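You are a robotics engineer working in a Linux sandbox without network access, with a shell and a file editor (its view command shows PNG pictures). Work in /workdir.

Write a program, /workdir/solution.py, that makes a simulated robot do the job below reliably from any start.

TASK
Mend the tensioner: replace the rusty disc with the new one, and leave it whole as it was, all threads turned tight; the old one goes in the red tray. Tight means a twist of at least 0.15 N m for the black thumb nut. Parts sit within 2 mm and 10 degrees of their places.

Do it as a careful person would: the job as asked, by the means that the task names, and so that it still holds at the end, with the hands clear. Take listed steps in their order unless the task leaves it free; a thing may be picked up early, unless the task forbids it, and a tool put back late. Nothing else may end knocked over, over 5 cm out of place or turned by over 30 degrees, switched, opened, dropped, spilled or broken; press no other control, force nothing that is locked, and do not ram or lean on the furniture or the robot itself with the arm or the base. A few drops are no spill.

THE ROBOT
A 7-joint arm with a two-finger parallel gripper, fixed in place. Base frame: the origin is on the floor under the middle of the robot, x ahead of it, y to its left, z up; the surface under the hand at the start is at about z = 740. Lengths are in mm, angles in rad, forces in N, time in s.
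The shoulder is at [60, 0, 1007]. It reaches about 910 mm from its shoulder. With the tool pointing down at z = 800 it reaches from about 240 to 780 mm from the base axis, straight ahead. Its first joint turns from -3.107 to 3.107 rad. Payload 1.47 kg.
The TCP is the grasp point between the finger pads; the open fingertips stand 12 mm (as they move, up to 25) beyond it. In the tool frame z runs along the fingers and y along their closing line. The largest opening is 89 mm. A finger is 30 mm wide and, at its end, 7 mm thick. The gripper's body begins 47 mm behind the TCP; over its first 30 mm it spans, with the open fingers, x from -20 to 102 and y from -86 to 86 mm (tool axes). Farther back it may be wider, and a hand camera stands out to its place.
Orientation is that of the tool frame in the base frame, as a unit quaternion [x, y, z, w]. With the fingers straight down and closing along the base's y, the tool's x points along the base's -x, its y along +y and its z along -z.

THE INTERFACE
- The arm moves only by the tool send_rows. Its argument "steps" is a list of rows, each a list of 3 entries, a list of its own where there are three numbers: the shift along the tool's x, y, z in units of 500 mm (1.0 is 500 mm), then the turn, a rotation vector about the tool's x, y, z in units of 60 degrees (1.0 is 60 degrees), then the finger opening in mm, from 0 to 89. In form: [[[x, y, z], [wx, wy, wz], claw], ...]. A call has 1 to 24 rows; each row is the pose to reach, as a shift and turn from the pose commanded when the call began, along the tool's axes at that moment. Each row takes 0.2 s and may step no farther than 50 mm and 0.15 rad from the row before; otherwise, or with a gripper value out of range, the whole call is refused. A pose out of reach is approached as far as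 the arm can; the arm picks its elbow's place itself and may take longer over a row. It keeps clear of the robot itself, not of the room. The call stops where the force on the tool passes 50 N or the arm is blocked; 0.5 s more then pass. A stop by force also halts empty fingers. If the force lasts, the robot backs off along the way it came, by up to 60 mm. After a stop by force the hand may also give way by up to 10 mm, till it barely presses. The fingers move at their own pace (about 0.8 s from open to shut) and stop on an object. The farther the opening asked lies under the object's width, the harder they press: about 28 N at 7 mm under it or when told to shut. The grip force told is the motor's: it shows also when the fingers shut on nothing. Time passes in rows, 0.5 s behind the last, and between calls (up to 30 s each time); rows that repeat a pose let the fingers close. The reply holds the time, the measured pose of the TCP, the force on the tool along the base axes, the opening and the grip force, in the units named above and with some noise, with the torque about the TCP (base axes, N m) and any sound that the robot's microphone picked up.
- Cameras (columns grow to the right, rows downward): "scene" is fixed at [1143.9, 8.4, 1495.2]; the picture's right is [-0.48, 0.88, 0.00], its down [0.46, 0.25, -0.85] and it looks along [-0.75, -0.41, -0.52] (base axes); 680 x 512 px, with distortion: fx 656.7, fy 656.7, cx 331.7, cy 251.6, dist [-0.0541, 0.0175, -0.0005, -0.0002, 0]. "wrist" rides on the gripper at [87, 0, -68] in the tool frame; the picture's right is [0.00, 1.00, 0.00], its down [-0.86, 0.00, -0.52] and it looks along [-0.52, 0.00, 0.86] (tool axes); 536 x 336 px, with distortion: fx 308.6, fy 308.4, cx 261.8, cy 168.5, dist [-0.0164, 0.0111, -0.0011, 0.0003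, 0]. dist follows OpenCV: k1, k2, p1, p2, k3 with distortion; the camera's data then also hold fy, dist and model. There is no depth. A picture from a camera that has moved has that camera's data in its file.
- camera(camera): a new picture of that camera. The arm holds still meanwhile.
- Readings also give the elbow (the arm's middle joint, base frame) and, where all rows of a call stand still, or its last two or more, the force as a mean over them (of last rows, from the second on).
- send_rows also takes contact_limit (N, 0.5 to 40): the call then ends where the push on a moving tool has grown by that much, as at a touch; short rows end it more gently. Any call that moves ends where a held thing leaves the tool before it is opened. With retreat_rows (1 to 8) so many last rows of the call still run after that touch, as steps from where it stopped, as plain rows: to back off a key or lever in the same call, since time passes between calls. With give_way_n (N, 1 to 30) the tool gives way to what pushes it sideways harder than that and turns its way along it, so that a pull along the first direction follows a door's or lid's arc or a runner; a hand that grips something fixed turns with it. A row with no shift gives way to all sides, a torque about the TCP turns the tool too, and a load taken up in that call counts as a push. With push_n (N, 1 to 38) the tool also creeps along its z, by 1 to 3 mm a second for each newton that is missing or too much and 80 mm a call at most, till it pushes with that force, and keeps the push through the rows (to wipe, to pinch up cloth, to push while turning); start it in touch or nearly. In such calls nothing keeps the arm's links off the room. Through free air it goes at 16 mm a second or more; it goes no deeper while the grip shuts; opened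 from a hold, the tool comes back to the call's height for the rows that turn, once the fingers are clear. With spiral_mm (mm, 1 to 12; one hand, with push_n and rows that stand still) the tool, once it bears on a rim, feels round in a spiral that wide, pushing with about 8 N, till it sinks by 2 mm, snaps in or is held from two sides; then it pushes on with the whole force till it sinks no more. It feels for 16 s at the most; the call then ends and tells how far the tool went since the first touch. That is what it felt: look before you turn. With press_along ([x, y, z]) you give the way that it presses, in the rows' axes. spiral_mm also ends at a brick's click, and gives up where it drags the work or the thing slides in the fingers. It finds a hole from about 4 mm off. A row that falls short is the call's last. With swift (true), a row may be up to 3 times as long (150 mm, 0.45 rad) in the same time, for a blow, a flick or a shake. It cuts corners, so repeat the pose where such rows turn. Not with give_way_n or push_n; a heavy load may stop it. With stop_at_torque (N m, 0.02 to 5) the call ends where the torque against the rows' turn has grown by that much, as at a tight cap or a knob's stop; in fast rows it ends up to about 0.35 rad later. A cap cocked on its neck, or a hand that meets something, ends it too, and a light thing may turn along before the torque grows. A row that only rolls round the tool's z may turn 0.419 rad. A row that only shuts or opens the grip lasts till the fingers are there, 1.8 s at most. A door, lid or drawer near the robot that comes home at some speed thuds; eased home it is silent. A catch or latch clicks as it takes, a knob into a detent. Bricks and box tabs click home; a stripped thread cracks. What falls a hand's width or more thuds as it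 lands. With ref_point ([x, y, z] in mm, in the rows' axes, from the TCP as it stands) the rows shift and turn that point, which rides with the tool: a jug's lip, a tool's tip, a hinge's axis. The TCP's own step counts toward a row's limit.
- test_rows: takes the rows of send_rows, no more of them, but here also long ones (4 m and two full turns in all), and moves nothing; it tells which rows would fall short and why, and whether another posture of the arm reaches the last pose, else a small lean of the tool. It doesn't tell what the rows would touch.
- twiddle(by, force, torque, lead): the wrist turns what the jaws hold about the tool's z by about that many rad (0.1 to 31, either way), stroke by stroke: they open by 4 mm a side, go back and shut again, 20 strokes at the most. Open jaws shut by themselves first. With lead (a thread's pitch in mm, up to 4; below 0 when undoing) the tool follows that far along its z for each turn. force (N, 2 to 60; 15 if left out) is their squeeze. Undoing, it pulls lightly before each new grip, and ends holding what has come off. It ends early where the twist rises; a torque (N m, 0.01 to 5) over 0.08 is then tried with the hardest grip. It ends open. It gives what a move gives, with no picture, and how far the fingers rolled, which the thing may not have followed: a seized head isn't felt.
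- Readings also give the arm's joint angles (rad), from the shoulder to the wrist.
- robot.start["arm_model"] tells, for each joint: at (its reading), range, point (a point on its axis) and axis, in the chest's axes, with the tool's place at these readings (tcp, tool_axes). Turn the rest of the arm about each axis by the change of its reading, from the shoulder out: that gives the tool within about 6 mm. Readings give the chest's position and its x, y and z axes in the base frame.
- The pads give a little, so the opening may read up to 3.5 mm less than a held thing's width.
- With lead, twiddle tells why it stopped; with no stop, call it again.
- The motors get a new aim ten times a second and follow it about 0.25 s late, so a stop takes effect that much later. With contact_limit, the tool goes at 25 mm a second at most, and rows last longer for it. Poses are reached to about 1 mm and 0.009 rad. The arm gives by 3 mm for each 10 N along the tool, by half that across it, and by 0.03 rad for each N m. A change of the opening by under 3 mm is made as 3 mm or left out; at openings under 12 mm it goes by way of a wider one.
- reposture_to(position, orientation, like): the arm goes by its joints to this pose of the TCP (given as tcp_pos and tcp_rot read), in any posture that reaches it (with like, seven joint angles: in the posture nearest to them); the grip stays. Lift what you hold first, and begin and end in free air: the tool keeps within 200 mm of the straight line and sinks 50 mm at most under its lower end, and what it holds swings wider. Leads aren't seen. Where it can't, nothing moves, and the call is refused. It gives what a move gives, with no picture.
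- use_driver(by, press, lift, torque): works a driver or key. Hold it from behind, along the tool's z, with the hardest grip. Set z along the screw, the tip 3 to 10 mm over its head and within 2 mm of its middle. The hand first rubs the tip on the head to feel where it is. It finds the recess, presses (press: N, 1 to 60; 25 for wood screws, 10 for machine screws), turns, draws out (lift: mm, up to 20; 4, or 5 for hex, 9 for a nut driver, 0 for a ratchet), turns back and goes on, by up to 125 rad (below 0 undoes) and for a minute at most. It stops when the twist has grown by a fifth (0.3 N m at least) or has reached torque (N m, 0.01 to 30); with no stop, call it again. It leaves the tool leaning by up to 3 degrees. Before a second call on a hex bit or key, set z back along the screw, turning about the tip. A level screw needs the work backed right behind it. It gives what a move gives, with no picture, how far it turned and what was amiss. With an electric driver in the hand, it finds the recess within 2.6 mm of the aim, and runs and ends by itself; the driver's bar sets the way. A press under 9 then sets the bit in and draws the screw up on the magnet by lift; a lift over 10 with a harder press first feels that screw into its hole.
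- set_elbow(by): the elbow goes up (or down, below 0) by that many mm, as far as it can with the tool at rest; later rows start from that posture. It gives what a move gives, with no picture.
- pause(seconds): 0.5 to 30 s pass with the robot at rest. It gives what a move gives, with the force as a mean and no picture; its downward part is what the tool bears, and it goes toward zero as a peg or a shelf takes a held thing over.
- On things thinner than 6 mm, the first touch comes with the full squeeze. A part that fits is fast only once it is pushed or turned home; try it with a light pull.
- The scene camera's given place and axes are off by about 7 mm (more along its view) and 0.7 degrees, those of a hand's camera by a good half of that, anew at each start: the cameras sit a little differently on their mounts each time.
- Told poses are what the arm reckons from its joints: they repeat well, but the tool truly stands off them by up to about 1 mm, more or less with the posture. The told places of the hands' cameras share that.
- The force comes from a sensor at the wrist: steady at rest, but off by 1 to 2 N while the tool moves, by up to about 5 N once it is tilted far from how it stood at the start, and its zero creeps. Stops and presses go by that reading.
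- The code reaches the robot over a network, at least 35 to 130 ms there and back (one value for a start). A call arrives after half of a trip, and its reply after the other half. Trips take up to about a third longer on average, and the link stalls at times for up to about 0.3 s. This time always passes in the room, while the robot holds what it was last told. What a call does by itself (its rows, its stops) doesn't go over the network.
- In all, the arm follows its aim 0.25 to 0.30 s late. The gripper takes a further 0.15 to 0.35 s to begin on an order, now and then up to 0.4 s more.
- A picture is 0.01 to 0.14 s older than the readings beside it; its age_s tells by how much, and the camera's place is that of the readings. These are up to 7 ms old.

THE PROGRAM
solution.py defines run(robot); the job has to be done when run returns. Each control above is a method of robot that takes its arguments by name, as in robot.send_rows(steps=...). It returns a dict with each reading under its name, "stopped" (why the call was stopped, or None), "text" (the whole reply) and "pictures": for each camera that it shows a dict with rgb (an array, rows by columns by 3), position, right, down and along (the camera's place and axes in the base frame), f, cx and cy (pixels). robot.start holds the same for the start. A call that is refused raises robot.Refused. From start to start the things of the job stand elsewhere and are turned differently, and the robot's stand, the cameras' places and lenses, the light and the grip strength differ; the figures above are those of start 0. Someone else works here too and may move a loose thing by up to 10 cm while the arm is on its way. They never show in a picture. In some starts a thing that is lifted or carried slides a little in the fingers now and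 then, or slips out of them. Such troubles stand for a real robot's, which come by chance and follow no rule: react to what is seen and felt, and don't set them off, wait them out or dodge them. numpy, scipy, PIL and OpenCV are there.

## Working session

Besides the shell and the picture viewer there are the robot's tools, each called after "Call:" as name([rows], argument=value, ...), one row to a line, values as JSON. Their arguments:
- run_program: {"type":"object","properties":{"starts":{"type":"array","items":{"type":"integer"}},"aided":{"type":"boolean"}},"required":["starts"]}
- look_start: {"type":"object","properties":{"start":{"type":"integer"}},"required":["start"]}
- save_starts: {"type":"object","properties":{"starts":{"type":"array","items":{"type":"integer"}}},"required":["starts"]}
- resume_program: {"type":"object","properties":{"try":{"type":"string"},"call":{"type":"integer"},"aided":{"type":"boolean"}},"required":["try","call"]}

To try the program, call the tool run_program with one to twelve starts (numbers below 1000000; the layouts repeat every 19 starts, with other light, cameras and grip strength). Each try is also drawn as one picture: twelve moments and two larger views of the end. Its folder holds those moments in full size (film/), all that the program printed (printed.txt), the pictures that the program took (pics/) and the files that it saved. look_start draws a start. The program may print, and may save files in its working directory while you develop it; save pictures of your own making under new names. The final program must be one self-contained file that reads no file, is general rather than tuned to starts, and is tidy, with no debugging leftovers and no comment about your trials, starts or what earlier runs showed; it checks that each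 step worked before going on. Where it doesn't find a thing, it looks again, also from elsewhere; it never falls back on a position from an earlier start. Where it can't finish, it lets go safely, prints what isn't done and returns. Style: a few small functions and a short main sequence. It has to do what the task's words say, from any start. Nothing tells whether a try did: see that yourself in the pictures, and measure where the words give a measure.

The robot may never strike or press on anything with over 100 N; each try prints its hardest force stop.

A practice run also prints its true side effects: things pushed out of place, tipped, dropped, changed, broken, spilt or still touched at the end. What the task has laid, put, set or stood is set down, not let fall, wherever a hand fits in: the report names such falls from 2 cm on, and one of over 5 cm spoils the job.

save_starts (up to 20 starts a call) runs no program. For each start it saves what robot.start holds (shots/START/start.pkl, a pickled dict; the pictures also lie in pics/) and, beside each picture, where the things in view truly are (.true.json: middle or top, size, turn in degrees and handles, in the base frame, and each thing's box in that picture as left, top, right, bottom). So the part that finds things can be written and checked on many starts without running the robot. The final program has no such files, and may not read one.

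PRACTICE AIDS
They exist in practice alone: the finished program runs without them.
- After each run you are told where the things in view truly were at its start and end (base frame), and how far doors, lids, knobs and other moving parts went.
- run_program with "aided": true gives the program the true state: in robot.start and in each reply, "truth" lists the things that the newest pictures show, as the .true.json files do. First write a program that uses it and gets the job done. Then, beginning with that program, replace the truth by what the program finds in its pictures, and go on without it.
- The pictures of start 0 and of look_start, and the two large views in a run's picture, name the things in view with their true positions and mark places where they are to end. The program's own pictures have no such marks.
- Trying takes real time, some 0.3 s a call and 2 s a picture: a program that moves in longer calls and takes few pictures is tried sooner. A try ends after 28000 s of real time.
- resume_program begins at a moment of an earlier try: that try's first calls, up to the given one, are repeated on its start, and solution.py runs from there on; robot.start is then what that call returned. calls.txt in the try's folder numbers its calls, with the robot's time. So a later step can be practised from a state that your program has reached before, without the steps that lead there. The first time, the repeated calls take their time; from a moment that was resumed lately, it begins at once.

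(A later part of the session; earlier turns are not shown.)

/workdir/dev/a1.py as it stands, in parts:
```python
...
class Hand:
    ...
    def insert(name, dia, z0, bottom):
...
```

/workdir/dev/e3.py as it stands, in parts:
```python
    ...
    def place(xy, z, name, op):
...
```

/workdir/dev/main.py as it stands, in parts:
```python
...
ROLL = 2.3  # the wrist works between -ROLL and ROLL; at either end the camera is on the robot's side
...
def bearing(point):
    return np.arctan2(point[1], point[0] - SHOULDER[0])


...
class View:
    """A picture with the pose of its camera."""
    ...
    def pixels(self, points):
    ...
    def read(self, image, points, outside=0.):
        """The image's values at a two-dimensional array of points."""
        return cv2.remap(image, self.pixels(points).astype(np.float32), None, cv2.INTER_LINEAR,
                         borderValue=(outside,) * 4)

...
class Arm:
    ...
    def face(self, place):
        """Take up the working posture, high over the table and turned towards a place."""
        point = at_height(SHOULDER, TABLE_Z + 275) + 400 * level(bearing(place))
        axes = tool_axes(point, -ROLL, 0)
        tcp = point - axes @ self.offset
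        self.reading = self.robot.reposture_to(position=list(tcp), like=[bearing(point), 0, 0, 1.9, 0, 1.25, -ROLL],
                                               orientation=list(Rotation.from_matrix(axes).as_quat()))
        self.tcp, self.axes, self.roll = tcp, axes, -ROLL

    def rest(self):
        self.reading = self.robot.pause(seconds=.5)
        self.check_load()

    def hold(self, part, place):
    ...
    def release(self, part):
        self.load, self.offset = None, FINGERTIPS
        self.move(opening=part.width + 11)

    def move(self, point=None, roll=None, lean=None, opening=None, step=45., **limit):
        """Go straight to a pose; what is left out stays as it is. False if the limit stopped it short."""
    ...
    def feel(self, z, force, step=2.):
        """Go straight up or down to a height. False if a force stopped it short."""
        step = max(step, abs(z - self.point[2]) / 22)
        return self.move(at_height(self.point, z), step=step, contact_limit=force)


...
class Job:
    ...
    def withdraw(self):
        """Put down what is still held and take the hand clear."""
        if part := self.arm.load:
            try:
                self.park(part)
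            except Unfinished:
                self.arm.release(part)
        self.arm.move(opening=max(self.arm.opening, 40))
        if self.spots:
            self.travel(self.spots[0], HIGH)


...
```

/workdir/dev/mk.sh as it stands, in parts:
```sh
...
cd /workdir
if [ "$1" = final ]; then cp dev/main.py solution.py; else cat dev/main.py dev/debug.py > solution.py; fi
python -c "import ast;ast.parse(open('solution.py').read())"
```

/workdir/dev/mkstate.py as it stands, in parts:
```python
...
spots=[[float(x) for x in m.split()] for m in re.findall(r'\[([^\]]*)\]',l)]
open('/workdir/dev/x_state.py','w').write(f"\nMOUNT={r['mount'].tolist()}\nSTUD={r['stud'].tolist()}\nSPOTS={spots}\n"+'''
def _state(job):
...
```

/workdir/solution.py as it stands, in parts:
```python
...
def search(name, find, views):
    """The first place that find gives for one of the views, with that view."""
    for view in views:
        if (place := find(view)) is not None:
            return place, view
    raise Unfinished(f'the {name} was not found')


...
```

```bash
cd /workdir; python3 - <<'EOF'
s = open('dev/main.py').read()
old = s[s.index("        self.reading = self.robot.reposture_to("):s.index("    def rest(self):")]
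new = '''        try:
            self.reading = self.robot.reposture_to(position=list(tcp), like=[bearing(point), 0, 0, 1.9, 0, 1.25, -ROLL],
                                                   orientation=list(Rotation.from_matrix(axes).as_quat()))
            self.tcp, self.axes, self.roll = tcp, axes, -ROLL
        except self.robot.Refused:
            self.move(point, -ROLL)

'''
s = s.replace(old, new)
s = s.replace('''        """Take up the working posture, high over the table and turned towards a place."""''',
 '''        """Stand high over the table, turned towards a place; in the working posture if there is a way to it."""''')
old = '''            except Unfinished:
                self.arm.release(part)
        self.arm.move(opening=max(self.arm.opening, 40))
'''
new = '''            except Unfinished:
                self.arm.load = None
                self.arm.feel(self.table_z, 3, step=4)
        self.arm.move(opening=max(self.arm.opening, 40))
'''
assert old in s
s = s.replace(old, new)
open('dev/main.py', 'w').write(s)
EOF
awk 'length>120' dev/main.py; cp dev/main.py dev/main_v31.py; cat dev/main.py dev/debug.py dev/x_drop.py > solution.py; cat dev/sum.sh dev/fin.sh dev/mk.sh
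```

```text
#!/bin/bash
for f in "$@"; do echo "== $f $(cat $f/printed.txt | head -3)"; grep -E "DROP|held thing|> turn_over|> tip |! (bring|fetch|put_on|start|discard|tip|turn)|< best_look|> (run_nut|withdraw)|camera \(.*\], ([1-9][0-9]*)[,)]" $f/log.txt | sed -E 's/ +/ /g; s/p \[.*stopped.*/slip/; s/cpu.*//' | awk '!/camera/{print; p=/DROP|slip|> tip/} /camera/&&p{print; p=0}' | cut -c1-${W:-130}; done
#!/bin/bash
for f in "$@"; do echo -n "$(basename $f) [$(cat $f/printed.txt | head -2)] "; n=$(grep -n "> check_height" $f/log.txt | cut -d: -f1); [ -n "$n" ] && sed -n "$((n-9)),$((n-2))p" $f/log.txt | grep -o "T \[[^]]*\]" | awk -F, '{printf "%s", $3}' | tr -d ']'; echo " tries $(grep -c '> regrip_nut' $f/log.txt) slips $(grep -c 'held thing' $f/log.txt) missed $(grep -c '> recover' $f/log.txt)"; done
#!/bin/bash
cd /workdir
if [ "$1" = final ]; then cp dev/main.py solution.py; else cat dev/main.py dev/debug.py > solution.py; fi
python -c "import ast;ast.parse(open('solution.py').read())"
```

Call:
run_program(starts=[0,16,7,11], aided=true)

```text
start 0: the program ran to its end; ended at 727 s after 499 calls; force stops 0; side effects: none; picture: runs/044_start0/film.png
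truly, at the start (base frame, mm): green service block middle [277.0, -511.0, 791.0], turned 143.0 degrees; disc middle [422.0, -419.0, 760.0], turned 8.0 degrees; disc middle [277.0, -511.0, 804.0], turned 143.0 degrees; brass pressure washer middle [277.0, -511.0, 810.0], turned 143.0 degrees; cone spring middle [277.0, -511.0, 822.0], turned 143.0 degrees; black thumb nut middle [277.0, -511.0, 837.0], turned 143.0 degrees; rusty disc middle [277.0, -511.0, 800.0], turned 143.0 degrees; red tray top [94.0, -430.0, 744.0], turned 146.0 degrees; peg board middle [486.0, -440.0, 752.0], turned -172.0 degrees
truly, at the end (base frame, mm): green service block middle [277.0, -511.0, 791.0], turned 143.0 degrees; disc middle [277.0, -510.0, 800.0], turned -11.0 degrees; disc middle [277.0, -510.0, 804.0], turned 114.0 degrees; brass pressure washer middle [276.0, -511.0, 810.0], turned 143.0 degrees; cone spring middle [276.0, -510.0, 822.0], turned 141.0 degrees; black thumb nut middle [277.0, -511.0, 837.0], turned -134.0 degrees; rusty disc middle [94.0, -427.0, 746.0], turned 126.0 degrees; red tray top [94.0, -430.0, 744.0], turned 146.0 degrees; red tray middle [94.0, -430.0, 751.0], turned 146.0 degrees; peg board middle [486.0, -440.0, 752.0], turned -172.0 degrees; tensioner leaflet middle [291.0, -760.0, 873.0], turned 162.0 degrees
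Trying again: the thumb nut has slipped.
Trying again: dropped.
Trying again: dropped.
Trying again: dropped.
The thumb nut is tight with 0.22 N m.

start 16: the program ran to its end; ended at 726 s after 477 calls; force stops 0; side effects: none; picture: runs/044_start16/film.png
truly, at the start (base frame, mm): green service block middle [195.0, -468.0, 791.0], turned 135.0 degrees; disc middle [388.0, -473.0, 760.0], turned 0.0 degrees; disc middle [195.0, -468.0, 804.0], turned 135.0 degrees; brass pressure washer middle [195.0, -468.0, 810.0], turned 135.0 degrees; cone spring middle [195.0, -468.0, 822.0], turned 135.0 degrees; black thumb nut middle [195.0, -468.0, 837.0], turned 135.0 degrees; rusty disc middle [195.0, -468.0, 800.0], turned 135.0 degrees; red tray top [28.0, -479.0, 744.0], turned -161.0 degrees; red tray middle [28.0, -479.0, 751.0], turned -161.0 degrees; yellow t-shirt middle [-244.0, -572.0, 748.0], its own corners (two of the hem, then the upper outer ends) [[-123.0, -638.0, 742.0], [-125.0, -631.0, 756.0], [-225.0, -709.0, 749.0], [-235.0, -718.0, 750.0]], the middle of its top edge [-147.0, -476.0, 763.0], 32% lying open; tensioner leaflet middle [190.0, -713.0, 873.0], turned -173.0 degrees
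truly, at the end (base frame, mm): green service block middle [194.0, -468.0, 791.0], turned 135.0 degrees; disc middle [194.0, -469.0, 800.0], turned 48.0 degrees; disc middle [195.0, -468.0, 804.0], turned 119.0 degrees; brass pressure washer middle [194.0, -469.0, 810.0], turned 103.0 degrees; cone spring middle [194.0, -469.0, 822.0], turned 118.0 degrees; black thumb nut middle [194.0, -468.0, 837.0], turned -11.0 degrees; rusty disc middle [27.0, -481.0, 746.0], turned 86.0 degrees; red tray top [28.0, -479.0, 744.0], turned -161.0 degrees; red tray middle [28.0, -479.0, 751.0], turned -161.0 degrees; tensioner leaflet middle [190.0, -713.0, 873.0], turned -173.0 degrees; peg board middle [448.0, -503.0, 752.0], turned -180.0 degrees
Trying again: dropped.
Trying again: dropped.
Trying again: dropped.
Trying again: dropped.
The thumb nut is tight with 0.20 N m.

start 7: the program ran to its end; ended at 1124 s after 735 calls; force stops 0; side effects: none; picture: runs/044_start7/film.png
truly, at the start (base frame, mm): green service block middle [623.0, 146.0, 791.0], turned -104.0 degrees; disc middle [531.0, 345.0, 760.0], turned 69.0 degrees; disc middle [623.0, 146.0, 804.0], turned -104.0 degrees; brass pressure washer middle [623.0, 146.0, 810.0], turned -104.0 degrees; cone spring middle [623.0, 146.0, 822.0], turned -104.0 degrees; black thumb nut middle [623.0, 146.0, 837.0], turned -104.0 degrees; rusty disc middle [623.0, 146.0, 800.0], turned -104.0 degrees; red tray top [551.0, -34.0, 744.0], turned -69.0 degrees; red tray middle [551.0, -34.0, 751.0], turned -69.0 degrees
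truly, at the end (base frame, mm): green service block middle [622.0, 146.0, 791.0], turned -104.0 degrees; disc middle [623.0, 146.0, 800.0], turned -49.0 degrees; disc middle [622.0, 147.0, 804.0], turned -144.0 degrees; brass pressure washer middle [623.0, 147.0, 810.0], turned -140.0 degrees; cone spring middle [622.0, 147.0, 822.0], turned -57.0 degrees; black thumb nut middle [622.0, 146.0, 837.0], turned 60.0 degrees; rusty disc middle [552.0, -35.0, 746.0], turned -122.0 degrees; red tray top [551.0, -34.0, 744.0], turned -69.0 degrees; red tray middle [551.0, -34.0, 751.0], turned -69.0 degrees; tensioner leaflet middle [827.0, 69.0, 873.0], turned -87.0 degrees; peg board middle [581.0, 391.0, 752.0], turned -111.0 degrees
Trying again: dropped.
Trying again: the cone spring is not where it was.
Trying again: dropped.
Trying again: dropped.
Trying again: dropped.
Trying again: the cone spring had to be turned over.
Trying again: the cone spring had to be turned over.
Trying again: the cone spring had to be turned over.
The thumb nut is tight with 0.23 N m.

start 11: the program ran to its end; ended at 602 s after 408 calls; force stops 1, the hardest at 50 N; side effects: none; picture: runs/044_start11/film.png
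truly, at the start (base frame, mm): green service block middle [475.0, 316.0, 791.0], turned -123.0 degrees; disc middle [485.0, 441.0, 760.0], turned 87.0 degrees; disc middle [475.0, 316.0, 804.0], turned -123.0 degrees; brass pressure washer middle [475.0, 316.0, 810.0], turned -123.0 degrees; cone spring middle [475.0, 316.0, 822.0], turned -123.0 degrees; black thumb nut middle [475.0, 316.0, 837.0], turned -123.0 degrees; rusty disc middle [475.0, 316.0, 800.0], turned -123.0 degrees; red tray top [503.0, 62.0, 744.0], turned -99.0 degrees; red tray middle [503.0, 62.0, 751.0], turned -99.0 degrees; tensioner leaflet middle [770.0, 292.0, 873.0], turned -86.0 degrees; peg board middle [519.0, 499.0, 752.0], turned -93.0 degrees
truly, at the end (base frame, mm): green service block middle [475.0, 316.0, 791.0], turned -123.0 degrees; disc middle [475.0, 316.0, 800.0], turned 97.0 degrees; disc middle [311.0, 243.0, 742.0], turned -117.0 degrees; brass pressure washer middle [424.0, 196.0, 744.0], turned -132.0 degrees; cone spring middle [347.0, 293.0, 748.0], turned -152.0 degrees; black thumb nut middle [374.0, 235.0, 747.0], turned -99.0 degrees; rusty disc middle [505.0, 63.0, 746.0], turned 147.0 degrees; red tray top [503.0, 62.0, 744.0], turned -99.0 degrees; red tray middle [503.0, 62.0, 751.0], turned -99.0 degrees; peg board middle [519.0, 499.0, 752.0], turned -93.0 degrees; tensioner leaflet middle [770.0, 292.0, 873.0], turned -86.0 degrees
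Trying again: dropped.
Trying again: the thumb nut is not where it was.
Trying again: the thumb nut had to be turned over.
Trying again: dropped.
Trying again: dropped.
Stopped: the arm did not get where it was sent. Not done: put on the upper disc, put on the brass washer, put on the cone spring, start the nut on its thread, run the nut down, tighten the nut, check the height of the stack.
```

```bash
cd /workdir; tail -32 runs/044_start11/log.txt | cut -c1-230; grep -n "repos" runs/044_start*/log.txt | cut -c1-200
```

```text
 565.2        < clear_rolls (-2.30,-2.01,-1.72,-1.44,-1.15,2.30,2.01,-0.86) cpu 0.0
 566.8        #387 send_ 1 p [310.8 241.1 889.7] F [ 0.3  0.5 -0.1] T [-0.08, 0.05, 0.01] w 39.1 j [ 0.3 -2.4] 
 568.2        #388 send_ 4 p [310.7 241.8 809.6] F [0.4 0.5 0.2] T [-0.05, 0.06, 0.01] w 39.1 j [ 0.3 -2.4] 
 569.2        #389 pause 0 p [310.6 241.7 809.8] F [0.4 0.5 0.1] T [-0.07, 0.06, 0.01] w 39.1 j [ 0.3 -2.4] 
 569.2        #390 camera
 569.2        > find_part upper disc [310.8 241.4 740.2] 25 [476.3 316.2 740.2] ([374.1 235.2 747.2],[347.1 292.2 748.2],[425.1 196.2 744.2],[504.5  61.4 746.2])
 569.2        < find_part [311.3 241.5 740.2] cpu 0.0
 570.1        #391 send_ 1 p [311.4 241.1 804.5] F [ 0.4  0.4 -0.1] T [-0.07, 0.06, 0.01] w 39.1 j [ 0.3 -2.3] 
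 572.5        #392 send_ 9 contact=3 p [310.9 241.2 770.2] F [0.5 0.6 0. ] T [-0.07, 0.08, 0.01] w 39.1 j [ 0.3 -2.3] 
 574.2        #393 send_ 6 contact=3 p [311.  241.6 764.1] F [0.5 0.5 0.4] T [-0.09, 0.05, 0.02] w 39.1 j [ 0.3 -2.3] stopped in row 6: the force on the tool changed by as much a
 574.2        > grip upper disc [311.3 241.5 740.2]
 575.6          #394 send_ 1 p [311.3 241.5 765. ] F [ 0.4 -0.3  1.7] T [-0.13, 0.04, -0.01] w 28.1 j [ 0.3 -2.3] 
 575.6          hold upper disc [311.3 241.5 740.2] offset [-0.  -0.1 24.8]
 578.8          #395 send_ 13 contact=12 p [310.7 241.4 815. ] F [ 0.4  0.6 -0.3] T [-0.08, 0.06, 0.0] w 28.1 j [ 0.3 -2.4] 
 580.4    #396 send_ 5 p [310.9 241.3 890. ] F [ 0.2  0.5 -0.1] T [-0.07, 0.04, 0.0] w 28.1 j [ 0.3 -2.4] 
 582.4    #397 send_ 7 p [352.8 355.6 890.3] F [0.4 0.6 0. ] T [-0.07, 0.06, 0.0] w 28.1 j [ 0.4 -1.5] 
 584.9    #398 send_ 9 p [370.8 340.2 876. ] F [ 0.3  0.6 -0.2] T [-0.03, 0.02, 0.1] w 28.1 j [ 0.4 -2.4] 
 586.1    #399 send_ 2 p [369.6 340.5 814.9] F [-2.6 -1.8  2.1] T [-0.04, -0.26, -0.24] w 28.1 j [ 0.4 -2.5] stopped in row 2: the force on the tool passed its limit at 
 586.1  ! bring Unfinished the arm did not get where it was sent
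 586.1  > withdraw 
 586.1    > park upper disc
 586.1      > set_down upper disc [311.1 241.2 740.2]
 587.7        #400 send_ 5 p [372.4 341.2 875.8] F [ 0.2  0.5 -0.2] T [-0.02, 0.01, 0.09] w 28.1 j [ 0.4 -2.4] 
 591.5        #401 send_ 16 p [314.  241.4 889.9] F [ 0.2  0.7 -0.2] T [-0.1, 0.04, 0.02] w 28.1 j [ 0.5 -2.5] 
 593.1        #402 send_ 5 p [312.3 243.1 789.6] F [0.7 0.9 0. ] T [-0.12, 0.1, 0.0] w 28.1 j [ 0.5 -2.3] 
 594.4        #403 send_ 4 contact=3 p [312.3 242.5 773.3] F [ 0.2  0.6 -0.3] T [-0.09, 0.04, 0.01] w 28.1 j [ 0.5 -2.3] 
 596.2        #404 send_ 8 contact=3 p [312.5 242.1 765.2] F [0.2 0.8 0.4] T [-0.12, 0.02, 0.02] w 28.1 j [ 0.5 -2.3] stopped in row 6: the force on the tool changed by as much a
 597.4        #405 send_ 1 p [312.5 242.1 765.1] F [0.3 0.7 0. ] T [-0.1, 0.04, 0.02] w 38.9 j [ 0.5 -2.3] 
 599.7        #406 send_ 9 p [313.1 241.6 889.9] F [ 0.1  0.7 -0.2] T [-0.09, 0.03, 0.02] w 38.9 j [ 0.5 -2.5] 
 599.7      < set_down True cpu 0.0
 600.5    #407 send_ 1 p [313.2 241.6 889.7] F [ 0.2  0.7 -0.1] T [-0.09, 0.04, 0.02] w 38.9 j [ 0.5 -2.5] 
 601.7    #408 send_ 3 p [378.3 234.8 963.2] F [ 0.1  0.3 -0.3] T [-0.05, 0.02, 0.01] w 38.9 j [ 0.4 -2.4] 
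runs/044_start0/log.txt:6:   6.4      #1 repos 0 p [ 222.6 -365.5 1039.8] F [ 0.   0.1 -0.1] T [-0.01, 0.01, 0.0] w 88.8 j [-0.1 -2.3] 
runs/044_start11/log.txt:6:   1.3      #1 repos 0 p [ 378.8  241.2 1040. ] F [ 0.4 -0.1  0.4] T [0.03, 0.04, 0.0] w 88.8 j [ 0.  -2.3] 
runs/044_start11/log.txt:315: 189.9        #131 repos 0 p [ 383.1  235.9 1039. ] F [ 0.2  0.  -0.2] T [0.0, 0.05, 0.01] w 88.8 j [ 0.  -2.3] 
runs/044_start16/log.txt:6:   5.0      #1 repos 0 p [ 168.5 -384.9 1039.3] F [ 0.1  0.  -0.1] T [0.0, 0.01, 0.0] w 88.8 j [-0.  -2.3] 
runs/044_start7/log.txt:6:   2.4      #1 repos 0 p [ 450.1   89.4 1040. ] F [-0.2  0.2 -0.1] T [-0.04, -0.02, 0.0] w 88.8 j [-0.  -2.3] 
runs/044_start7/log.txt:1160: 808.1        #528 repos 0 p [ 450.7   85.6 1039.3] F [-0.2 -0.3 -0.3] T [0.04, -0.03, -0.01] w 30.5 j [-0.  -2.3] 
```

```bash
cd /workdir; dev/mk.sh final; python3 - <<'EOF'
import ast, re, collections
src = open('solution.py').read()
tree = ast.parse(src)
defs = set()
for n in ast.walk(tree):
    if isinstance(n, (ast.FunctionDef, ast.ClassDef)): defs.add(n.name)
    if isinstance(n, ast.Name) and isinstance(n.ctx, ast.Store): defs.add(n.id)
    if isinstance(n, ast.Attribute) and isinstance(n.ctx, ast.Store): defs.add(n.attr)
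    if isinstance(n, ast.alias): defs.add(n.asname or n.name)
    if isinstance(n, ast.arg): defs.add(n.arg)
words = collections.Counter(re.findall(r'\w+', src))
print('used once:', [d for d in defs if words[d] < 2])
print('long:', [i for i, l in enumerate(src.split('\n')) if len(l) > 120])
print([l for l in src.split('\n') if re.search(r'open\(|truth|debug|pickle|start \d|trial', l)])
EOF
cmp solution.py dev/main_v31.py && echo same
```

```text
used once: []
long: []
[]
same
```

Call:
run_program(starts=[400,401,402,403,404,405,406,407,408,409,410,411])

```text
start 400: the program ran to its end; ended at 501 s after 338 calls; force stops 0; side effects: none; picture: runs/045_start400/film.png
truly, at the start (base frame, mm): green service block middle [473.0, 326.0, 791.0], turned -64.0 degrees; disc middle [598.0, 466.0, 760.0], turned 87.0 degrees; disc middle [473.0, 326.0, 804.0], turned -64.0 degrees; brass pressure washer middle [473.0, 326.0, 810.0], turned -64.0 degrees; cone spring middle [473.0, 326.0, 822.0], turned -64.0 degrees; black thumb nut middle [473.0, 326.0, 837.0], turned -64.0 degrees; rusty disc middle [473.0, 326.0, 800.0], turned -64.0 degrees; red tray top [574.0, 166.0, 744.0], turned -115.0 degrees
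truly, at the end (base frame, mm): green service block middle [473.0, 326.0, 791.0], turned -64.0 degrees; disc middle [474.0, 326.0, 800.0], turned 85.0 degrees; disc middle [473.0, 326.0, 804.0], turned -62.0 degrees; brass pressure washer middle [473.0, 326.0, 810.0], turned -62.0 degrees; cone spring middle [473.0, 326.0, 822.0], turned -63.0 degrees; black thumb nut middle [473.0, 326.0, 837.0], turned 137.0 degrees; rusty disc middle [575.0, 164.0, 746.0], turned -82.0 degrees; red tray top [574.0, 166.0, 744.0], turned -115.0 degrees; red tray middle [574.0, 166.0, 751.0], turned -115.0 degrees; peg board middle [631.0, 524.0, 752.0], turned -93.0 degrees
The thumb nut is tight with 0.22 N m.

start 401: the program ran to its end; ended at 535 s after 358 calls; force stops 0; side effects: none; picture: runs/045_start401/film.png
truly, at the start (base frame, mm): green service block middle [476.0, 396.0, 791.0], turned -139.0 degrees; disc middle [551.0, 517.0, 760.0], turned 102.0 degrees; disc middle [476.0, 396.0, 804.0], turned -139.0 degrees; brass pressure washer middle [476.0, 396.0, 810.0], turned -139.0 degrees; cone spring middle [476.0, 396.0, 822.0], turned -139.0 degrees; black thumb nut middle [476.0, 396.0, 837.0], turned -139.0 degrees; rusty disc middle [476.0, 396.0, 800.0], turned -139.0 degrees; red tray top [541.0, 176.0, 744.0], turned -53.0 degrees; red tray middle [541.0, 176.0, 751.0], turned -53.0 degrees; yellow t-shirt middle [672.0, -94.0, 748.0], its own corners (two of the hem, then the upper outer ends) [[738.0, 27.0, 742.0], [731.0, 26.0, 756.0], [809.0, -74.0, 749.0], [818.0, -85.0, 750.0]], the middle of its top edge [576.0, 4.0, 763.0], 32% lying open
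truly, at the end (base frame, mm): green service block middle [476.0, 396.0, 791.0], turned -139.0 degrees; disc middle [477.0, 396.0, 800.0], turned 99.0 degrees; disc middle [476.0, 396.0, 804.0], turned 121.0 degrees; brass pressure washer middle [476.0, 396.0, 810.0], turned -139.0 degrees; cone spring middle [477.0, 396.0, 822.0], turned -140.0 degrees; black thumb nut middle [476.0, 396.0, 837.0], turned 10.0 degrees; rusty disc middle [542.0, 175.0, 746.0], turned -163.0 degrees; red tray top [541.0, 176.0, 744.0], turned -53.0 degrees; red tray middle [541.0, 176.0, 751.0], turned -53.0 degrees; peg board middle [568.0, 583.0, 752.0], turned -78.0 degrees
Trying again: the upper disc is not where it was.
The thumb nut is tight with 0.26 N m.

start 402: the program ran to its end; ended at 521 s after 342 calls; force stops 0; side effects: none; picture: runs/045_start402/film.png
truly, at the start (base frame, mm): green service block middle [655.0, 317.0, 791.0], turned -103.0 degrees; disc middle [677.0, 439.0, 760.0], turned 94.0 degrees; disc middle [655.0, 317.0, 804.0], turned -103.0 degrees; brass pressure washer middle [655.0, 317.0, 810.0], turned -103.0 degrees; cone spring middle [655.0, 317.0, 822.0], turned -103.0 degrees; black thumb nut middle [655.0, 317.0, 837.0], turned -103.0 degrees; rusty disc middle [655.0, 317.0, 800.0], turned -103.0 degrees; red tray top [648.0, 98.0, 744.0], turned -95.0 degrees
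truly, at the end (base frame, mm): green service block middle [655.0, 317.0, 791.0], turned -103.0 degrees; disc middle [655.0, 317.0, 800.0], turned 41.0 degrees; disc middle [655.0, 318.0, 804.0], turned -102.0 degrees; brass pressure washer middle [655.0, 317.0, 810.0], turned -149.0 degrees; cone spring middle [655.0, 318.0, 822.0], turned -103.0 degrees; black thumb nut middle [655.0, 317.0, 837.0], turned 96.0 degrees; rusty disc middle [649.0, 98.0, 746.0], turned -121.0 degrees; red tray top [648.0, 98.0, 744.0], turned -95.0 degrees; red tray middle [648.0, 98.0, 751.0], turned -95.0 degrees; peg board middle [702.0, 501.0, 752.0], turned -86.0 degrees; tensioner leaflet middle [910.0, 235.0, 873.0], turned -93.0 degrees
The thumb nut is tight with 0.19 N m.

start 403: the program ran to its end; ended at 506 s after 338 calls; force stops 0; side effects: none; picture: runs/045_start403/film.png
truly, at the start (base frame, mm): green service block middle [221.0, -504.0, 791.0], turned -174.0 degrees; disc middle [388.0, -473.0, 760.0], turned 0.0 degrees; disc middle [221.0, -504.0, 804.0], turned -174.0 degrees; brass pressure washer middle [221.0, -504.0, 810.0], turned -174.0 degrees; cone spring middle [221.0, -504.0, 822.0], turned -174.0 degrees; black thumb nut middle [221.0, -504.0, 837.0], turned -174.0 degrees; rusty disc middle [221.0, -504.0, 800.0], turned -174.0 degrees; red tray top [66.0, -425.0, 744.0], turned 162.0 degrees; red tray middle [66.0, -425.0, 751.0], turned 162.0 degrees; yellow t-shirt middle [-244.0, -572.0, 748.0], its own corners (two of the hem, then the upper outer ends) [[-123.0, -638.0, 742.0], [-125.0, -631.0, 756.0], [-225.0, -709.0, 749.0], [-235.0, -718.0, 750.0]], the middle of its top edge [-147.0, -476.0, 763.0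], 32% lying open
truly, at the end (base frame, mm): green service block middle [221.0, -504.0, 791.0], turned -174.0 degrees; disc middle [221.0, -504.0, 800.0], turned 3.0 degrees; disc middle [222.0, -504.0, 804.0], turned -174.0 degrees; brass pressure washer middle [221.0, -504.0, 810.0], turned -174.0 degrees; cone spring middle [221.0, -503.0, 822.0], turned -174.0 degrees; black thumb nut middle [221.0, -504.0, 837.0], turned 37.0 degrees; rusty disc middle [65.0, -425.0, 746.0], turned 170.0 degrees; red tray top [66.0, -425.0, 744.0], turned 162.0 degrees; red tray middle [66.0, -425.0, 751.0], turned 162.0 degrees; peg board middle [448.0, -503.0, 752.0], turned 180.0 degrees; tensioner leaflet middle [281.0, -739.0, 873.0], turned 170.0 degrees
The thumb nut is tight with 0.22 N m.

start 404: the program ran to its end; ended at 513 s after 337 calls; force stops 0; side effects: none; picture: runs/045_start404/film.png
truly, at the start (base frame, mm): green service block middle [502.0, 175.0, 791.0], turned -66.0 degrees; disc middle [472.0, 315.0, 760.0], turned 89.0 degrees; disc middle [502.0, 175.0, 804.0], turned -66.0 degrees; brass pressure washer middle [502.0, 175.0, 810.0], turned -66.0 degrees; cone spring middle [502.0, 175.0, 822.0], turned -66.0 degrees; black thumb nut middle [502.0, 175.0, 837.0], turned -66.0 degrees; rusty disc middle [502.0, 175.0, 800.0], turned -66.0 degrees; red tray top [524.0, -9.0, 744.0], turned -98.0 degrees; yellow t-shirt middle [622.0, -294.0, 748.0], its own corners (two of the hem, then the upper outer ends) [[688.0, -173.0, 742.0], [681.0, -175.0, 756.0], [759.0, -275.0, 749.0], [768.0, -285.0, 750.0]], the middle of its top edge [526.0, -197.0, 763.0], 32% lying open; red tray middle [524.0, -9.0, 751.0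], turned -98.0 degrees
truly, at the end (base frame, mm): green service block middle [502.0, 175.0, 791.0], turned -67.0 degrees; disc middle [501.0, 175.0, 800.0], turned 139.0 degrees; disc middle [501.0, 175.0, 804.0], turned -114.0 degrees; brass pressure washer middle [502.0, 175.0, 810.0], turned -67.0 degrees; cone spring middle [501.0, 175.0, 822.0], turned -67.0 degrees; black thumb nut middle [502.0, 175.0, 837.0], turned 162.0 degrees; rusty disc middle [525.0, -10.0, 746.0], turned -92.0 degrees; red tray top [524.0, -9.0, 744.0], turned -98.0 degrees; red tray middle [524.0, -9.0, 751.0], turned -98.0 degrees; peg board middle [503.0, 375.0, 752.0], turned -91.0 degrees; tensioner leaflet middle [775.0, 228.0, 873.0], turned -108.0 degrees
The thumb nut is tight with 0.21 N m.

start 405: the program ran to its end; ended at 560 s after 362 calls; force stops 0; side effects: none; picture: runs/045_start405/film.png
truly, at the start (base frame, mm): green service block middle [556.0, 282.0, 791.0], turned -138.0 degrees; disc middle [463.0, 423.0, 760.0], turned 101.0 degrees; disc middle [556.0, 282.0, 804.0], turned -138.0 degrees; brass pressure washer middle [556.0, 282.0, 810.0], turned -138.0 degrees; cone spring middle [556.0, 282.0, 822.0], turned -138.0 degrees; black thumb nut middle [556.0, 282.0, 837.0], turned -138.0 degrees; rusty disc middle [556.0, 282.0, 800.0], turned -138.0 degrees; red tray top [521.0, 124.0, 744.0], turned -71.0 degrees; red tray middle [521.0, 124.0, 751.0], turned -71.0 degrees; tensioner leaflet middle [795.0, 254.0, 873.0], turned -84.0 degrees; peg board middle [481.0, 488.0, 752.0], turned -79.0 degrees
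truly, at the end (base frame, mm): green service block middle [556.0, 282.0, 791.0], turned -138.0 degrees; disc middle [557.0, 282.0, 800.0], turned -29.0 degrees; disc middle [557.0, 282.0, 804.0], turned -137.0 degrees; brass pressure washer middle [556.0, 282.0, 810.0], turned 177.0 degrees; cone spring middle [557.0, 282.0, 822.0], turned -137.0 degrees; black thumb nut middle [556.0, 282.0, 837.0], turned 42.0 degrees; rusty disc middle [523.0, 124.0, 746.0], turned -152.0 degrees; red tray top [521.0, 124.0, 744.0], turned -71.0 degrees; red tray middle [521.0, 124.0, 751.0], turned -71.0 degrees; peg board middle [481.0, 488.0, 752.0], turned -79.0 degrees; tensioner leaflet middle [795.0, 254.0, 873.0], turned -84.0 degrees
Trying again: the upper disc has slipped.
The thumb nut is tight with 0.22 N m.

start 406: the program ran to its end; ended at 535 s after 346 calls; force stops 0; side effects: none; picture: runs/045_start406/film.png
truly, at the start (base frame, mm): green service block middle [623.0, 146.0, 791.0], turned -104.0 degrees; disc middle [532.0, 345.0, 760.0], turned 69.0 degrees; disc middle [623.0, 146.0, 804.0], turned -104.0 degrees; brass pressure washer middle [623.0, 146.0, 810.0], turned -104.0 degrees; cone spring middle [623.0, 146.0, 822.0], turned -104.0 degrees; black thumb nut middle [623.0, 146.0, 837.0], turned -104.0 degrees; rusty disc middle [623.0, 146.0, 800.0], turned -104.0 degrees; red tray top [551.0, -34.0, 744.0], turned -69.0 degrees; yellow t-shirt middle [672.0, -294.0, 748.0], its own corners (two of the hem, then the upper outer ends) [[738.0, -173.0, 742.0], [731.0, -175.0, 756.0], [809.0, -275.0, 749.0], [818.0, -285.0, 750.0]], the middle of its top edge [576.0, -197.0, 763.0], 32% lying open; red tray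 middle [551.0, -34.0, 751.0], turned -69.0 degrees
truly, at the end (base frame, mm): green service block middle [623.0, 146.0, 791.0], turned -104.0 degrees; disc middle [623.0, 146.0, 800.0], turned 130.0 degrees; disc middle [622.0, 146.0, 804.0], turned -104.0 degrees; brass pressure washer middle [623.0, 146.0, 810.0], turned -72.0 degrees; cone spring middle [623.0, 146.0, 822.0], turned -88.0 degrees; black thumb nut middle [623.0, 146.0, 837.0], turned 126.0 degrees; rusty disc middle [552.0, -35.0, 746.0], turned -122.0 degrees; red tray top [551.0, -34.0, 744.0], turned -69.0 degrees; red tray middle [551.0, -34.0, 751.0], turned -69.0 degrees; tensioner leaflet middle [827.0, 68.0, 873.0], turned -87.0 degrees; peg board middle [581.0, 390.0, 752.0], turned -111.0 degrees
The thumb nut is tight with 0.23 N m.

start 407: the program ran to its end; ended at 538 s after 356 calls; force stops 0; side effects: none; picture: runs/045_start407/film.png
truly, at the start (base frame, mm): green service block middle [488.0, 252.0, 791.0], turned -121.0 degrees; disc middle [580.0, 421.0, 760.0], turned 99.0 degrees; disc middle [488.0, 252.0, 804.0], turned -121.0 degrees; brass pressure washer middle [488.0, 252.0, 810.0], turned -121.0 degrees; cone spring middle [488.0, 252.0, 822.0], turned -121.0 degrees; black thumb nut middle [488.0, 252.0, 837.0], turned -121.0 degrees; rusty disc middle [488.0, 252.0, 800.0], turned -121.0 degrees; red tray top [616.0, 63.0, 744.0], turned -74.0 degrees; red tray middle [616.0, 63.0, 751.0], turned -74.0 degrees; peg board middle [600.0, 485.0, 752.0], turned -81.0 degrees
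truly, at the end (base frame, mm): green service block middle [488.0, 252.0, 791.0], turned -121.0 degrees; disc middle [488.0, 252.0, 800.0], turned 139.0 degrees; disc middle [488.0, 253.0, 804.0], turned 171.0 degrees; brass pressure washer middle [489.0, 252.0, 810.0], turned -121.0 degrees; cone spring middle [488.0, 252.0, 822.0], turned -121.0 degrees; black thumb nut middle [488.0, 252.0, 837.0], turned 95.0 degrees; rusty disc middle [616.0, 63.0, 746.0], turned -143.0 degrees; red tray top [616.0, 63.0, 744.0], turned -74.0 degrees; red tray middle [616.0, 63.0, 751.0], turned -74.0 degrees; peg board middle [600.0, 485.0, 752.0], turned -81.0 degrees
Trying again: the upper disc has slipped.
The thumb nut is tight with 0.22 N m.

start 408: the program ran to its end; ended at 499 s after 339 calls; force stops 0; side effects: none; picture: runs/045_start408/film.png
truly, at the start (base frame, mm): green service block middle [514.0, 371.0, 791.0], turned -89.0 degrees; disc middle [614.0, 476.0, 760.0], turned 95.0 degrees; disc middle [514.0, 371.0, 804.0], turned -89.0 degrees; brass pressure washer middle [514.0, 371.0, 810.0], turned -89.0 degrees; cone spring middle [514.0, 371.0, 822.0], turned -89.0 degrees; black thumb nut middle [514.0, 371.0, 837.0], turned -89.0 degrees; rusty disc middle [514.0, 371.0, 800.0], turned -89.0 degrees; red tray top [614.0, 124.0, 744.0], turned -66.0 degrees; red tray middle [614.0, 124.0, 751.0], turned -66.0 degrees
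truly, at the end (base frame, mm): green service block middle [514.0, 371.0, 791.0], turned -90.0 degrees; disc middle [514.0, 371.0, 800.0], turned 94.0 degrees; disc middle [514.0, 371.0, 804.0], turned -90.0 degrees; brass pressure washer middle [514.0, 371.0, 810.0], turned -90.0 degrees; cone spring middle [514.0, 370.0, 822.0], turned -90.0 degrees; black thumb nut middle [514.0, 371.0, 837.0], turned 102.0 degrees; rusty disc middle [616.0, 124.0, 746.0], turned -116.0 degrees; red tray top [614.0, 124.0, 744.0], turned -66.0 degrees; red tray middle [614.0, 124.0, 751.0], turned -66.0 degrees; peg board middle [638.0, 539.0, 752.0], turned -85.0 degrees
The thumb nut is tight with 0.27 N m.

start 409: the program ran to its end; ended at 517 s after 338 calls; force stops 0; side effects: none; picture: runs/045_start409/film.png
truly, at the start (base frame, mm): green service block middle [639.0, 301.0, 791.0], turned -84.0 degrees; disc middle [661.0, 426.0, 760.0], turned 80.0 degrees; disc middle [639.0, 301.0, 804.0], turned -84.0 degrees; brass pressure washer middle [639.0, 301.0, 810.0], turned -84.0 degrees; cone spring middle [639.0, 301.0, 822.0], turned -84.0 degrees; black thumb nut middle [639.0, 301.0, 837.0], turned -84.0 degrees; rusty disc middle [639.0, 301.0, 800.0], turned -84.0 degrees; red tray top [672.0, 98.0, 744.0], turned -67.0 degrees
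truly, at the end (base frame, mm): green service block middle [639.0, 300.0, 791.0], turned -84.0 degrees; disc middle [640.0, 300.0, 800.0], turned 72.0 degrees; disc middle [639.0, 300.0, 804.0], turned -84.0 degrees; brass pressure washer middle [639.0, 301.0, 810.0], turned -84.0 degrees; cone spring middle [639.0, 300.0, 822.0], turned -84.0 degrees; black thumb nut middle [639.0, 300.0, 837.0], turned 150.0 degrees; rusty disc middle [674.0, 97.0, 746.0], turned -103.0 degrees; red tray top [672.0, 98.0, 744.0], turned -67.0 degrees; red tray middle [672.0, 98.0, 751.0], turned -67.0 degrees; peg board middle [701.0, 480.0, 752.0], turned -100.0 degrees; tensioner leaflet middle [929.0, 324.0, 873.0], turned -100.0 degrees
The thumb nut is tight with 0.21 N m.

start 410: the program ran to its end; ended at 511 s after 333 calls; force stops 0; side effects: none; picture: runs/045_start410/film.png
truly, at the start (base frame, mm): green service block middle [475.0, 316.0, 791.0], turned -123.0 degrees; disc middle [485.0, 441.0, 760.0], turned 87.0 degrees; disc middle [475.0, 316.0, 804.0], turned -123.0 degrees; brass pressure washer middle [475.0, 316.0, 810.0], turned -123.0 degrees; cone spring middle [475.0, 316.0, 822.0], turned -123.0 degrees; black thumb nut middle [475.0, 316.0, 837.0], turned -123.0 degrees; rusty disc middle [475.0, 316.0, 800.0], turned -123.0 degrees; red tray top [503.0, 62.0, 744.0], turned -99.0 degrees; red tray middle [503.0, 62.0, 751.0], turned -99.0 degrees; yellow t-shirt middle [622.0, -194.0, 748.0], its own corners (two of the hem, then the upper outer ends) [[688.0, -73.0, 742.0], [681.0, -74.0, 756.0], [759.0, -174.0, 749.0], [768.0, -185.0, 750.0]], the middle of its top edge [526.0, -97.0, 763.0], 32% lying open
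truly, at the end (base frame, mm): green service block middle [475.0, 316.0, 791.0], turned -123.0 degrees; disc middle [475.0, 316.0, 800.0], turned 127.0 degrees; disc middle [475.0, 316.0, 804.0], turned -123.0 degrees; brass pressure washer middle [475.0, 316.0, 810.0], turned -123.0 degrees; cone spring middle [475.0, 316.0, 822.0], turned -123.0 degrees; black thumb nut middle [475.0, 316.0, 837.0], turned 97.0 degrees; rusty disc middle [505.0, 62.0, 746.0], turned -153.0 degrees; red tray top [503.0, 62.0, 744.0], turned -99.0 degrees; red tray middle [503.0, 62.0, 751.0], turned -99.0 degrees; peg board middle [519.0, 499.0, 752.0], turned -93.0 degrees; tensioner leaflet middle [770.0, 293.0, 873.0], turned -86.0 degrees
The thumb nut is tight with 0.20 N m.

start 411: the program ran to its end; ended at 565 s after 361 calls; force stops 0; side effects: none; picture: runs/045_start411/film.png
truly, at the start (base frame, mm): green service block middle [588.0, 226.0, 791.0], turned -101.0 degrees; disc middle [517.0, 366.0, 760.0], turned 111.0 degrees; disc middle [588.0, 226.0, 804.0], turned -101.0 degrees; brass pressure washer middle [588.0, 226.0, 810.0], turned -101.0 degrees; cone spring middle [588.0, 226.0, 822.0], turned -101.0 degrees; black thumb nut middle [588.0, 226.0, 837.0], turned -101.0 degrees; rusty disc middle [588.0, 226.0, 800.0], turned -101.0 degrees; red tray top [500.0, 46.0, 744.0], turned -92.0 degrees; red tray middle [500.0, 46.0, 751.0], turned -92.0 degrees; yellow t-shirt middle [622.0, -244.0, 748.0], its own corners (two of the hem, then the upper outer ends) [[688.0, -123.0, 742.0], [681.0, -124.0, 756.0], [759.0, -224.0, 749.0], [768.0, -235.0, 750.0]], the middle of its top edge [526.0, -147.0, 763.0], 32% lying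 open; tensioner leaflet middle [780.0, 170.0, 873.0], turned -97.0 degrees
truly, at the end (base frame, mm): green service block middle [587.0, 226.0, 791.0], turned -100.0 degrees; disc middle [587.0, 226.0, 800.0], turned 147.0 degrees; disc middle [587.0, 227.0, 804.0], turned -107.0 degrees; brass pressure washer middle [588.0, 226.0, 810.0], turned -69.0 degrees; cone spring middle [587.0, 227.0, 822.0], turned -101.0 degrees; black thumb nut middle [587.0, 226.0, 837.0], turned -21.0 degrees; rusty disc middle [500.0, 43.0, 746.0], turned -122.0 degrees; red tray top [500.0, 46.0, 744.0], turned -92.0 degrees; red tray middle [500.0, 46.0, 751.0], turned -92.0 degrees; peg board middle [523.0, 432.0, 752.0], turned -69.0 degrees; tensioner leaflet middle [780.0, 170.0, 873.0], turned -97.0 degrees
Trying again: the upper disc is not between the fingers.
The thumb nut is tight with 0.22 N m.
```

View /workdir/runs/045_start405/film.png

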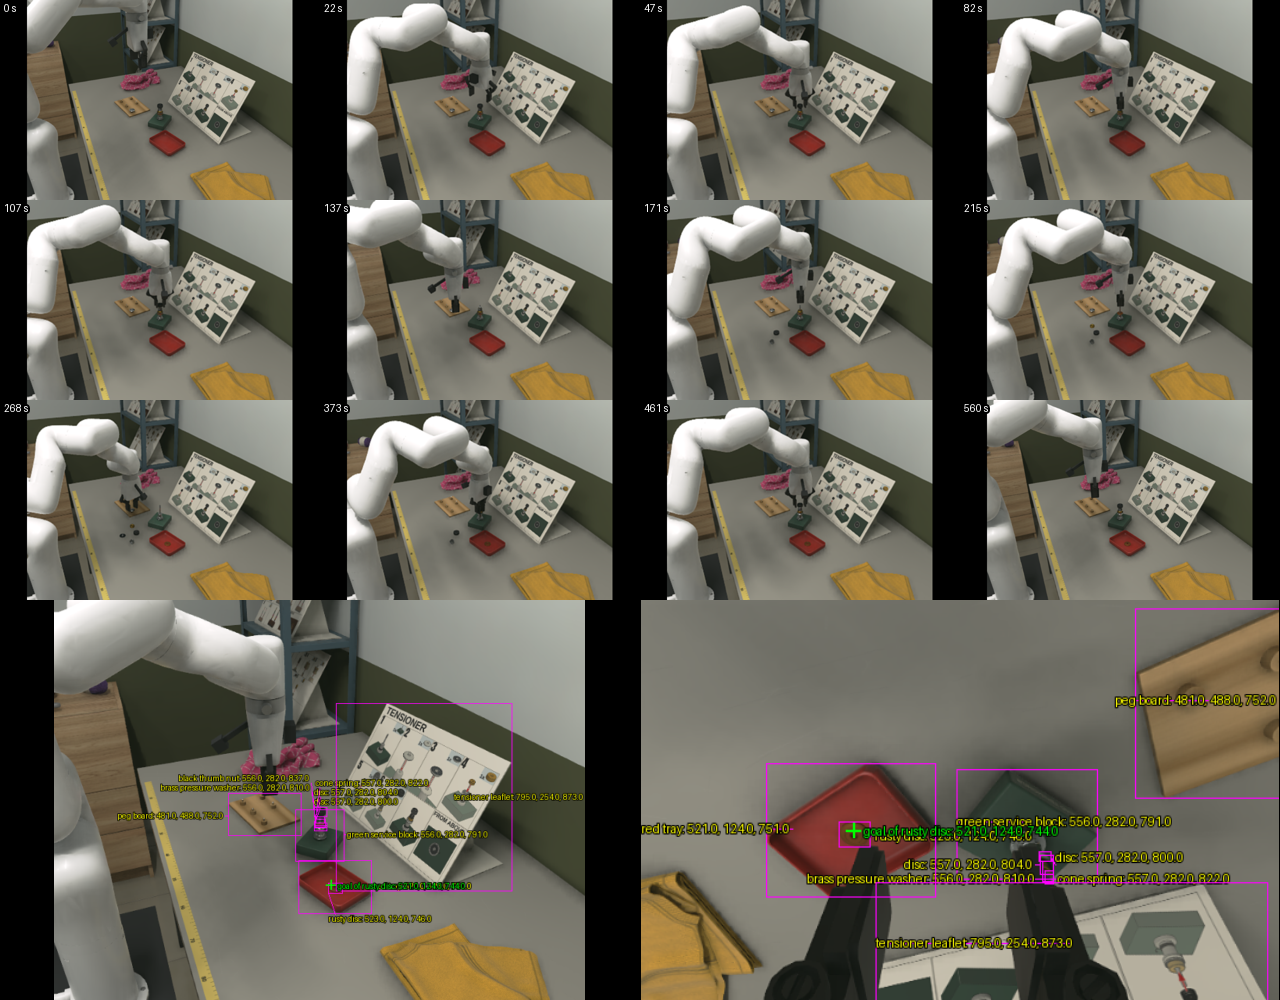

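```bash
cd /workdir; ls runs/045_start405 runs/045_start405/film; ls runs/045_start405/pics | grep png | tr '\n' ' '; cat runs/045_start405/pics/$(ls runs/045_start405/pics | grep json | tail -1) | head -c 900; cat dev/show.py
```

```text
runs/045_start405:
calls.txt
film
film.png
pics
printed.txt
solution.py

runs/045_start405/film:
00_0s.png
01_22s.png
02_47s.png
03_82s.png
04_107s.png
05_137s.png
06_171s.png
07_215s.png
08_268s.png
09_373s.png
10_461s.png
11_560s.png
000_scene.png 000_wrist.png 003_wrist.png 007_wrist.png 010_wrist.png 015_wrist.png 019_wrist.png 023_wrist.png 028_wrist.png 032_wrist.png 040_wrist.png 046_wrist.png 120_wrist.png 136_wrist.png 153_wrist.png 163_wrist.png 179_wrist.png 188_wrist.png 197_wrist.png 200_wrist.png 205_wrist.png 218_wrist.png 226_wrist.png 230_wrist.png 234_wrist.png 238_wrist.png 243_wrist.png 252_wrist.png 260_wrist.png 264_wrist.png 274_wrist.png 284_wrist.png 288_wrist.png 298_wrist.png 305_wrist.png 309_wrist.png 319_wrist.png 326_wrist.png 386_wrist.png {"position": [476.4, 312.2, 957.4], "right": [0.3242, 0.946, -0.0026], "down": [0.8101, -0.2762, 0.5172], "along": [0.4885, -0.1699, -0.8558], "f": 308.6, "cx": 261.8, "cy": 168.5, "fy": 308.4, "dist": [-0.0164, 0.0111, -0.0011, 0.0003, 0], "model": "radial", "age_s": 0.077}from ev import *
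# show.py run:call[:x,y,z] ...
ims=[]
for a in sys.argv[1:]:
    f=a.split(':'); r=L(glob.glob(f'/workdir/runs/{f[0]}*/v{int(f[1]):03d}.pkl')[0] if '_' not in f[0] else f'/workdir/runs/{f[0]}/v{int(f[1]):03d}.pkl')
    v=View(r['pictures']['wrist'],r['mount']); im=r['pictures']['wrist']['rgb'].copy()
    for p in f[2:]:
        u=v.pixels(np.array(eval(p),float)).astype(int); cv2.circle(im,(int(u[0]),int(u[1])),22,(255,0,255),1)
    ims.append(lab(im,a[:22]))
mont(ims,min(3,len(ims)),'/tmp/m.png')
```

```bash
cd /workdir; cat > dev/strip.py <<'EOF'
import sys, glob, json, numpy as np, cv2
sys.path.insert(0, '/workdir/dev')
from main import View
# strip.py dir:x,y ... : crops of the stud from all pictures taken from over it
rows = []
for a in sys.argv[1:]:
    d, xy = a.split(':'); p = np.array([*eval(xy), 808.])
    crops = []
    for f in sorted(glob.glob(f'/workdir/runs/{d}/pics/*_wrist.png'))[9:]:
        c = json.load(open(f[:-3] + 'json')); c['rgb'] = cv2.imread(f)[..., ::-1]
        c = {k: np.array(v) if isinstance(v, list) else v for k, v in c.items()}
        o, al = c['position'], np.array(c['along'])
        tcp = o + 87 * np.r_[al[:2] / np.linalg.norm(al[:2]), 0]
        if np.linalg.norm((tcp - p)[:2]) > 12: continue
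        u = View(c).pixels(p).astype(int)
        im = cv2.getRectSubPix(np.ascontiguousarray(c['rgb'][..., ::-1]), (72, 80), (float(u[0]), float(u[1])))
        im = cv2.resize(np.uint8(255 * (im / 255) ** .7), None, fx=1.6, fy=1.6, interpolation=cv2.INTER_CUBIC)
        cv2.putText(im, d[-3:] + ' ' + f.split('/')[-1][:3], (1, 10), 0, .35, (0, 255, 255), 1)
        crops.append(im)
    crops = crops[:14] + [np.zeros_like(crops[0])] * (14 - len(crops))
    rows.append(np.hstack(crops))
cv2.imwrite('/tmp/m.png', np.vstack(rows))
EOF
python3 dev/strip.py 045_start400:473,326 045_start401:476,396 045_start405:556,282 045_start407:488,252 045_start411:588,226 045_start402:655,317
```

```text
(no output)
```

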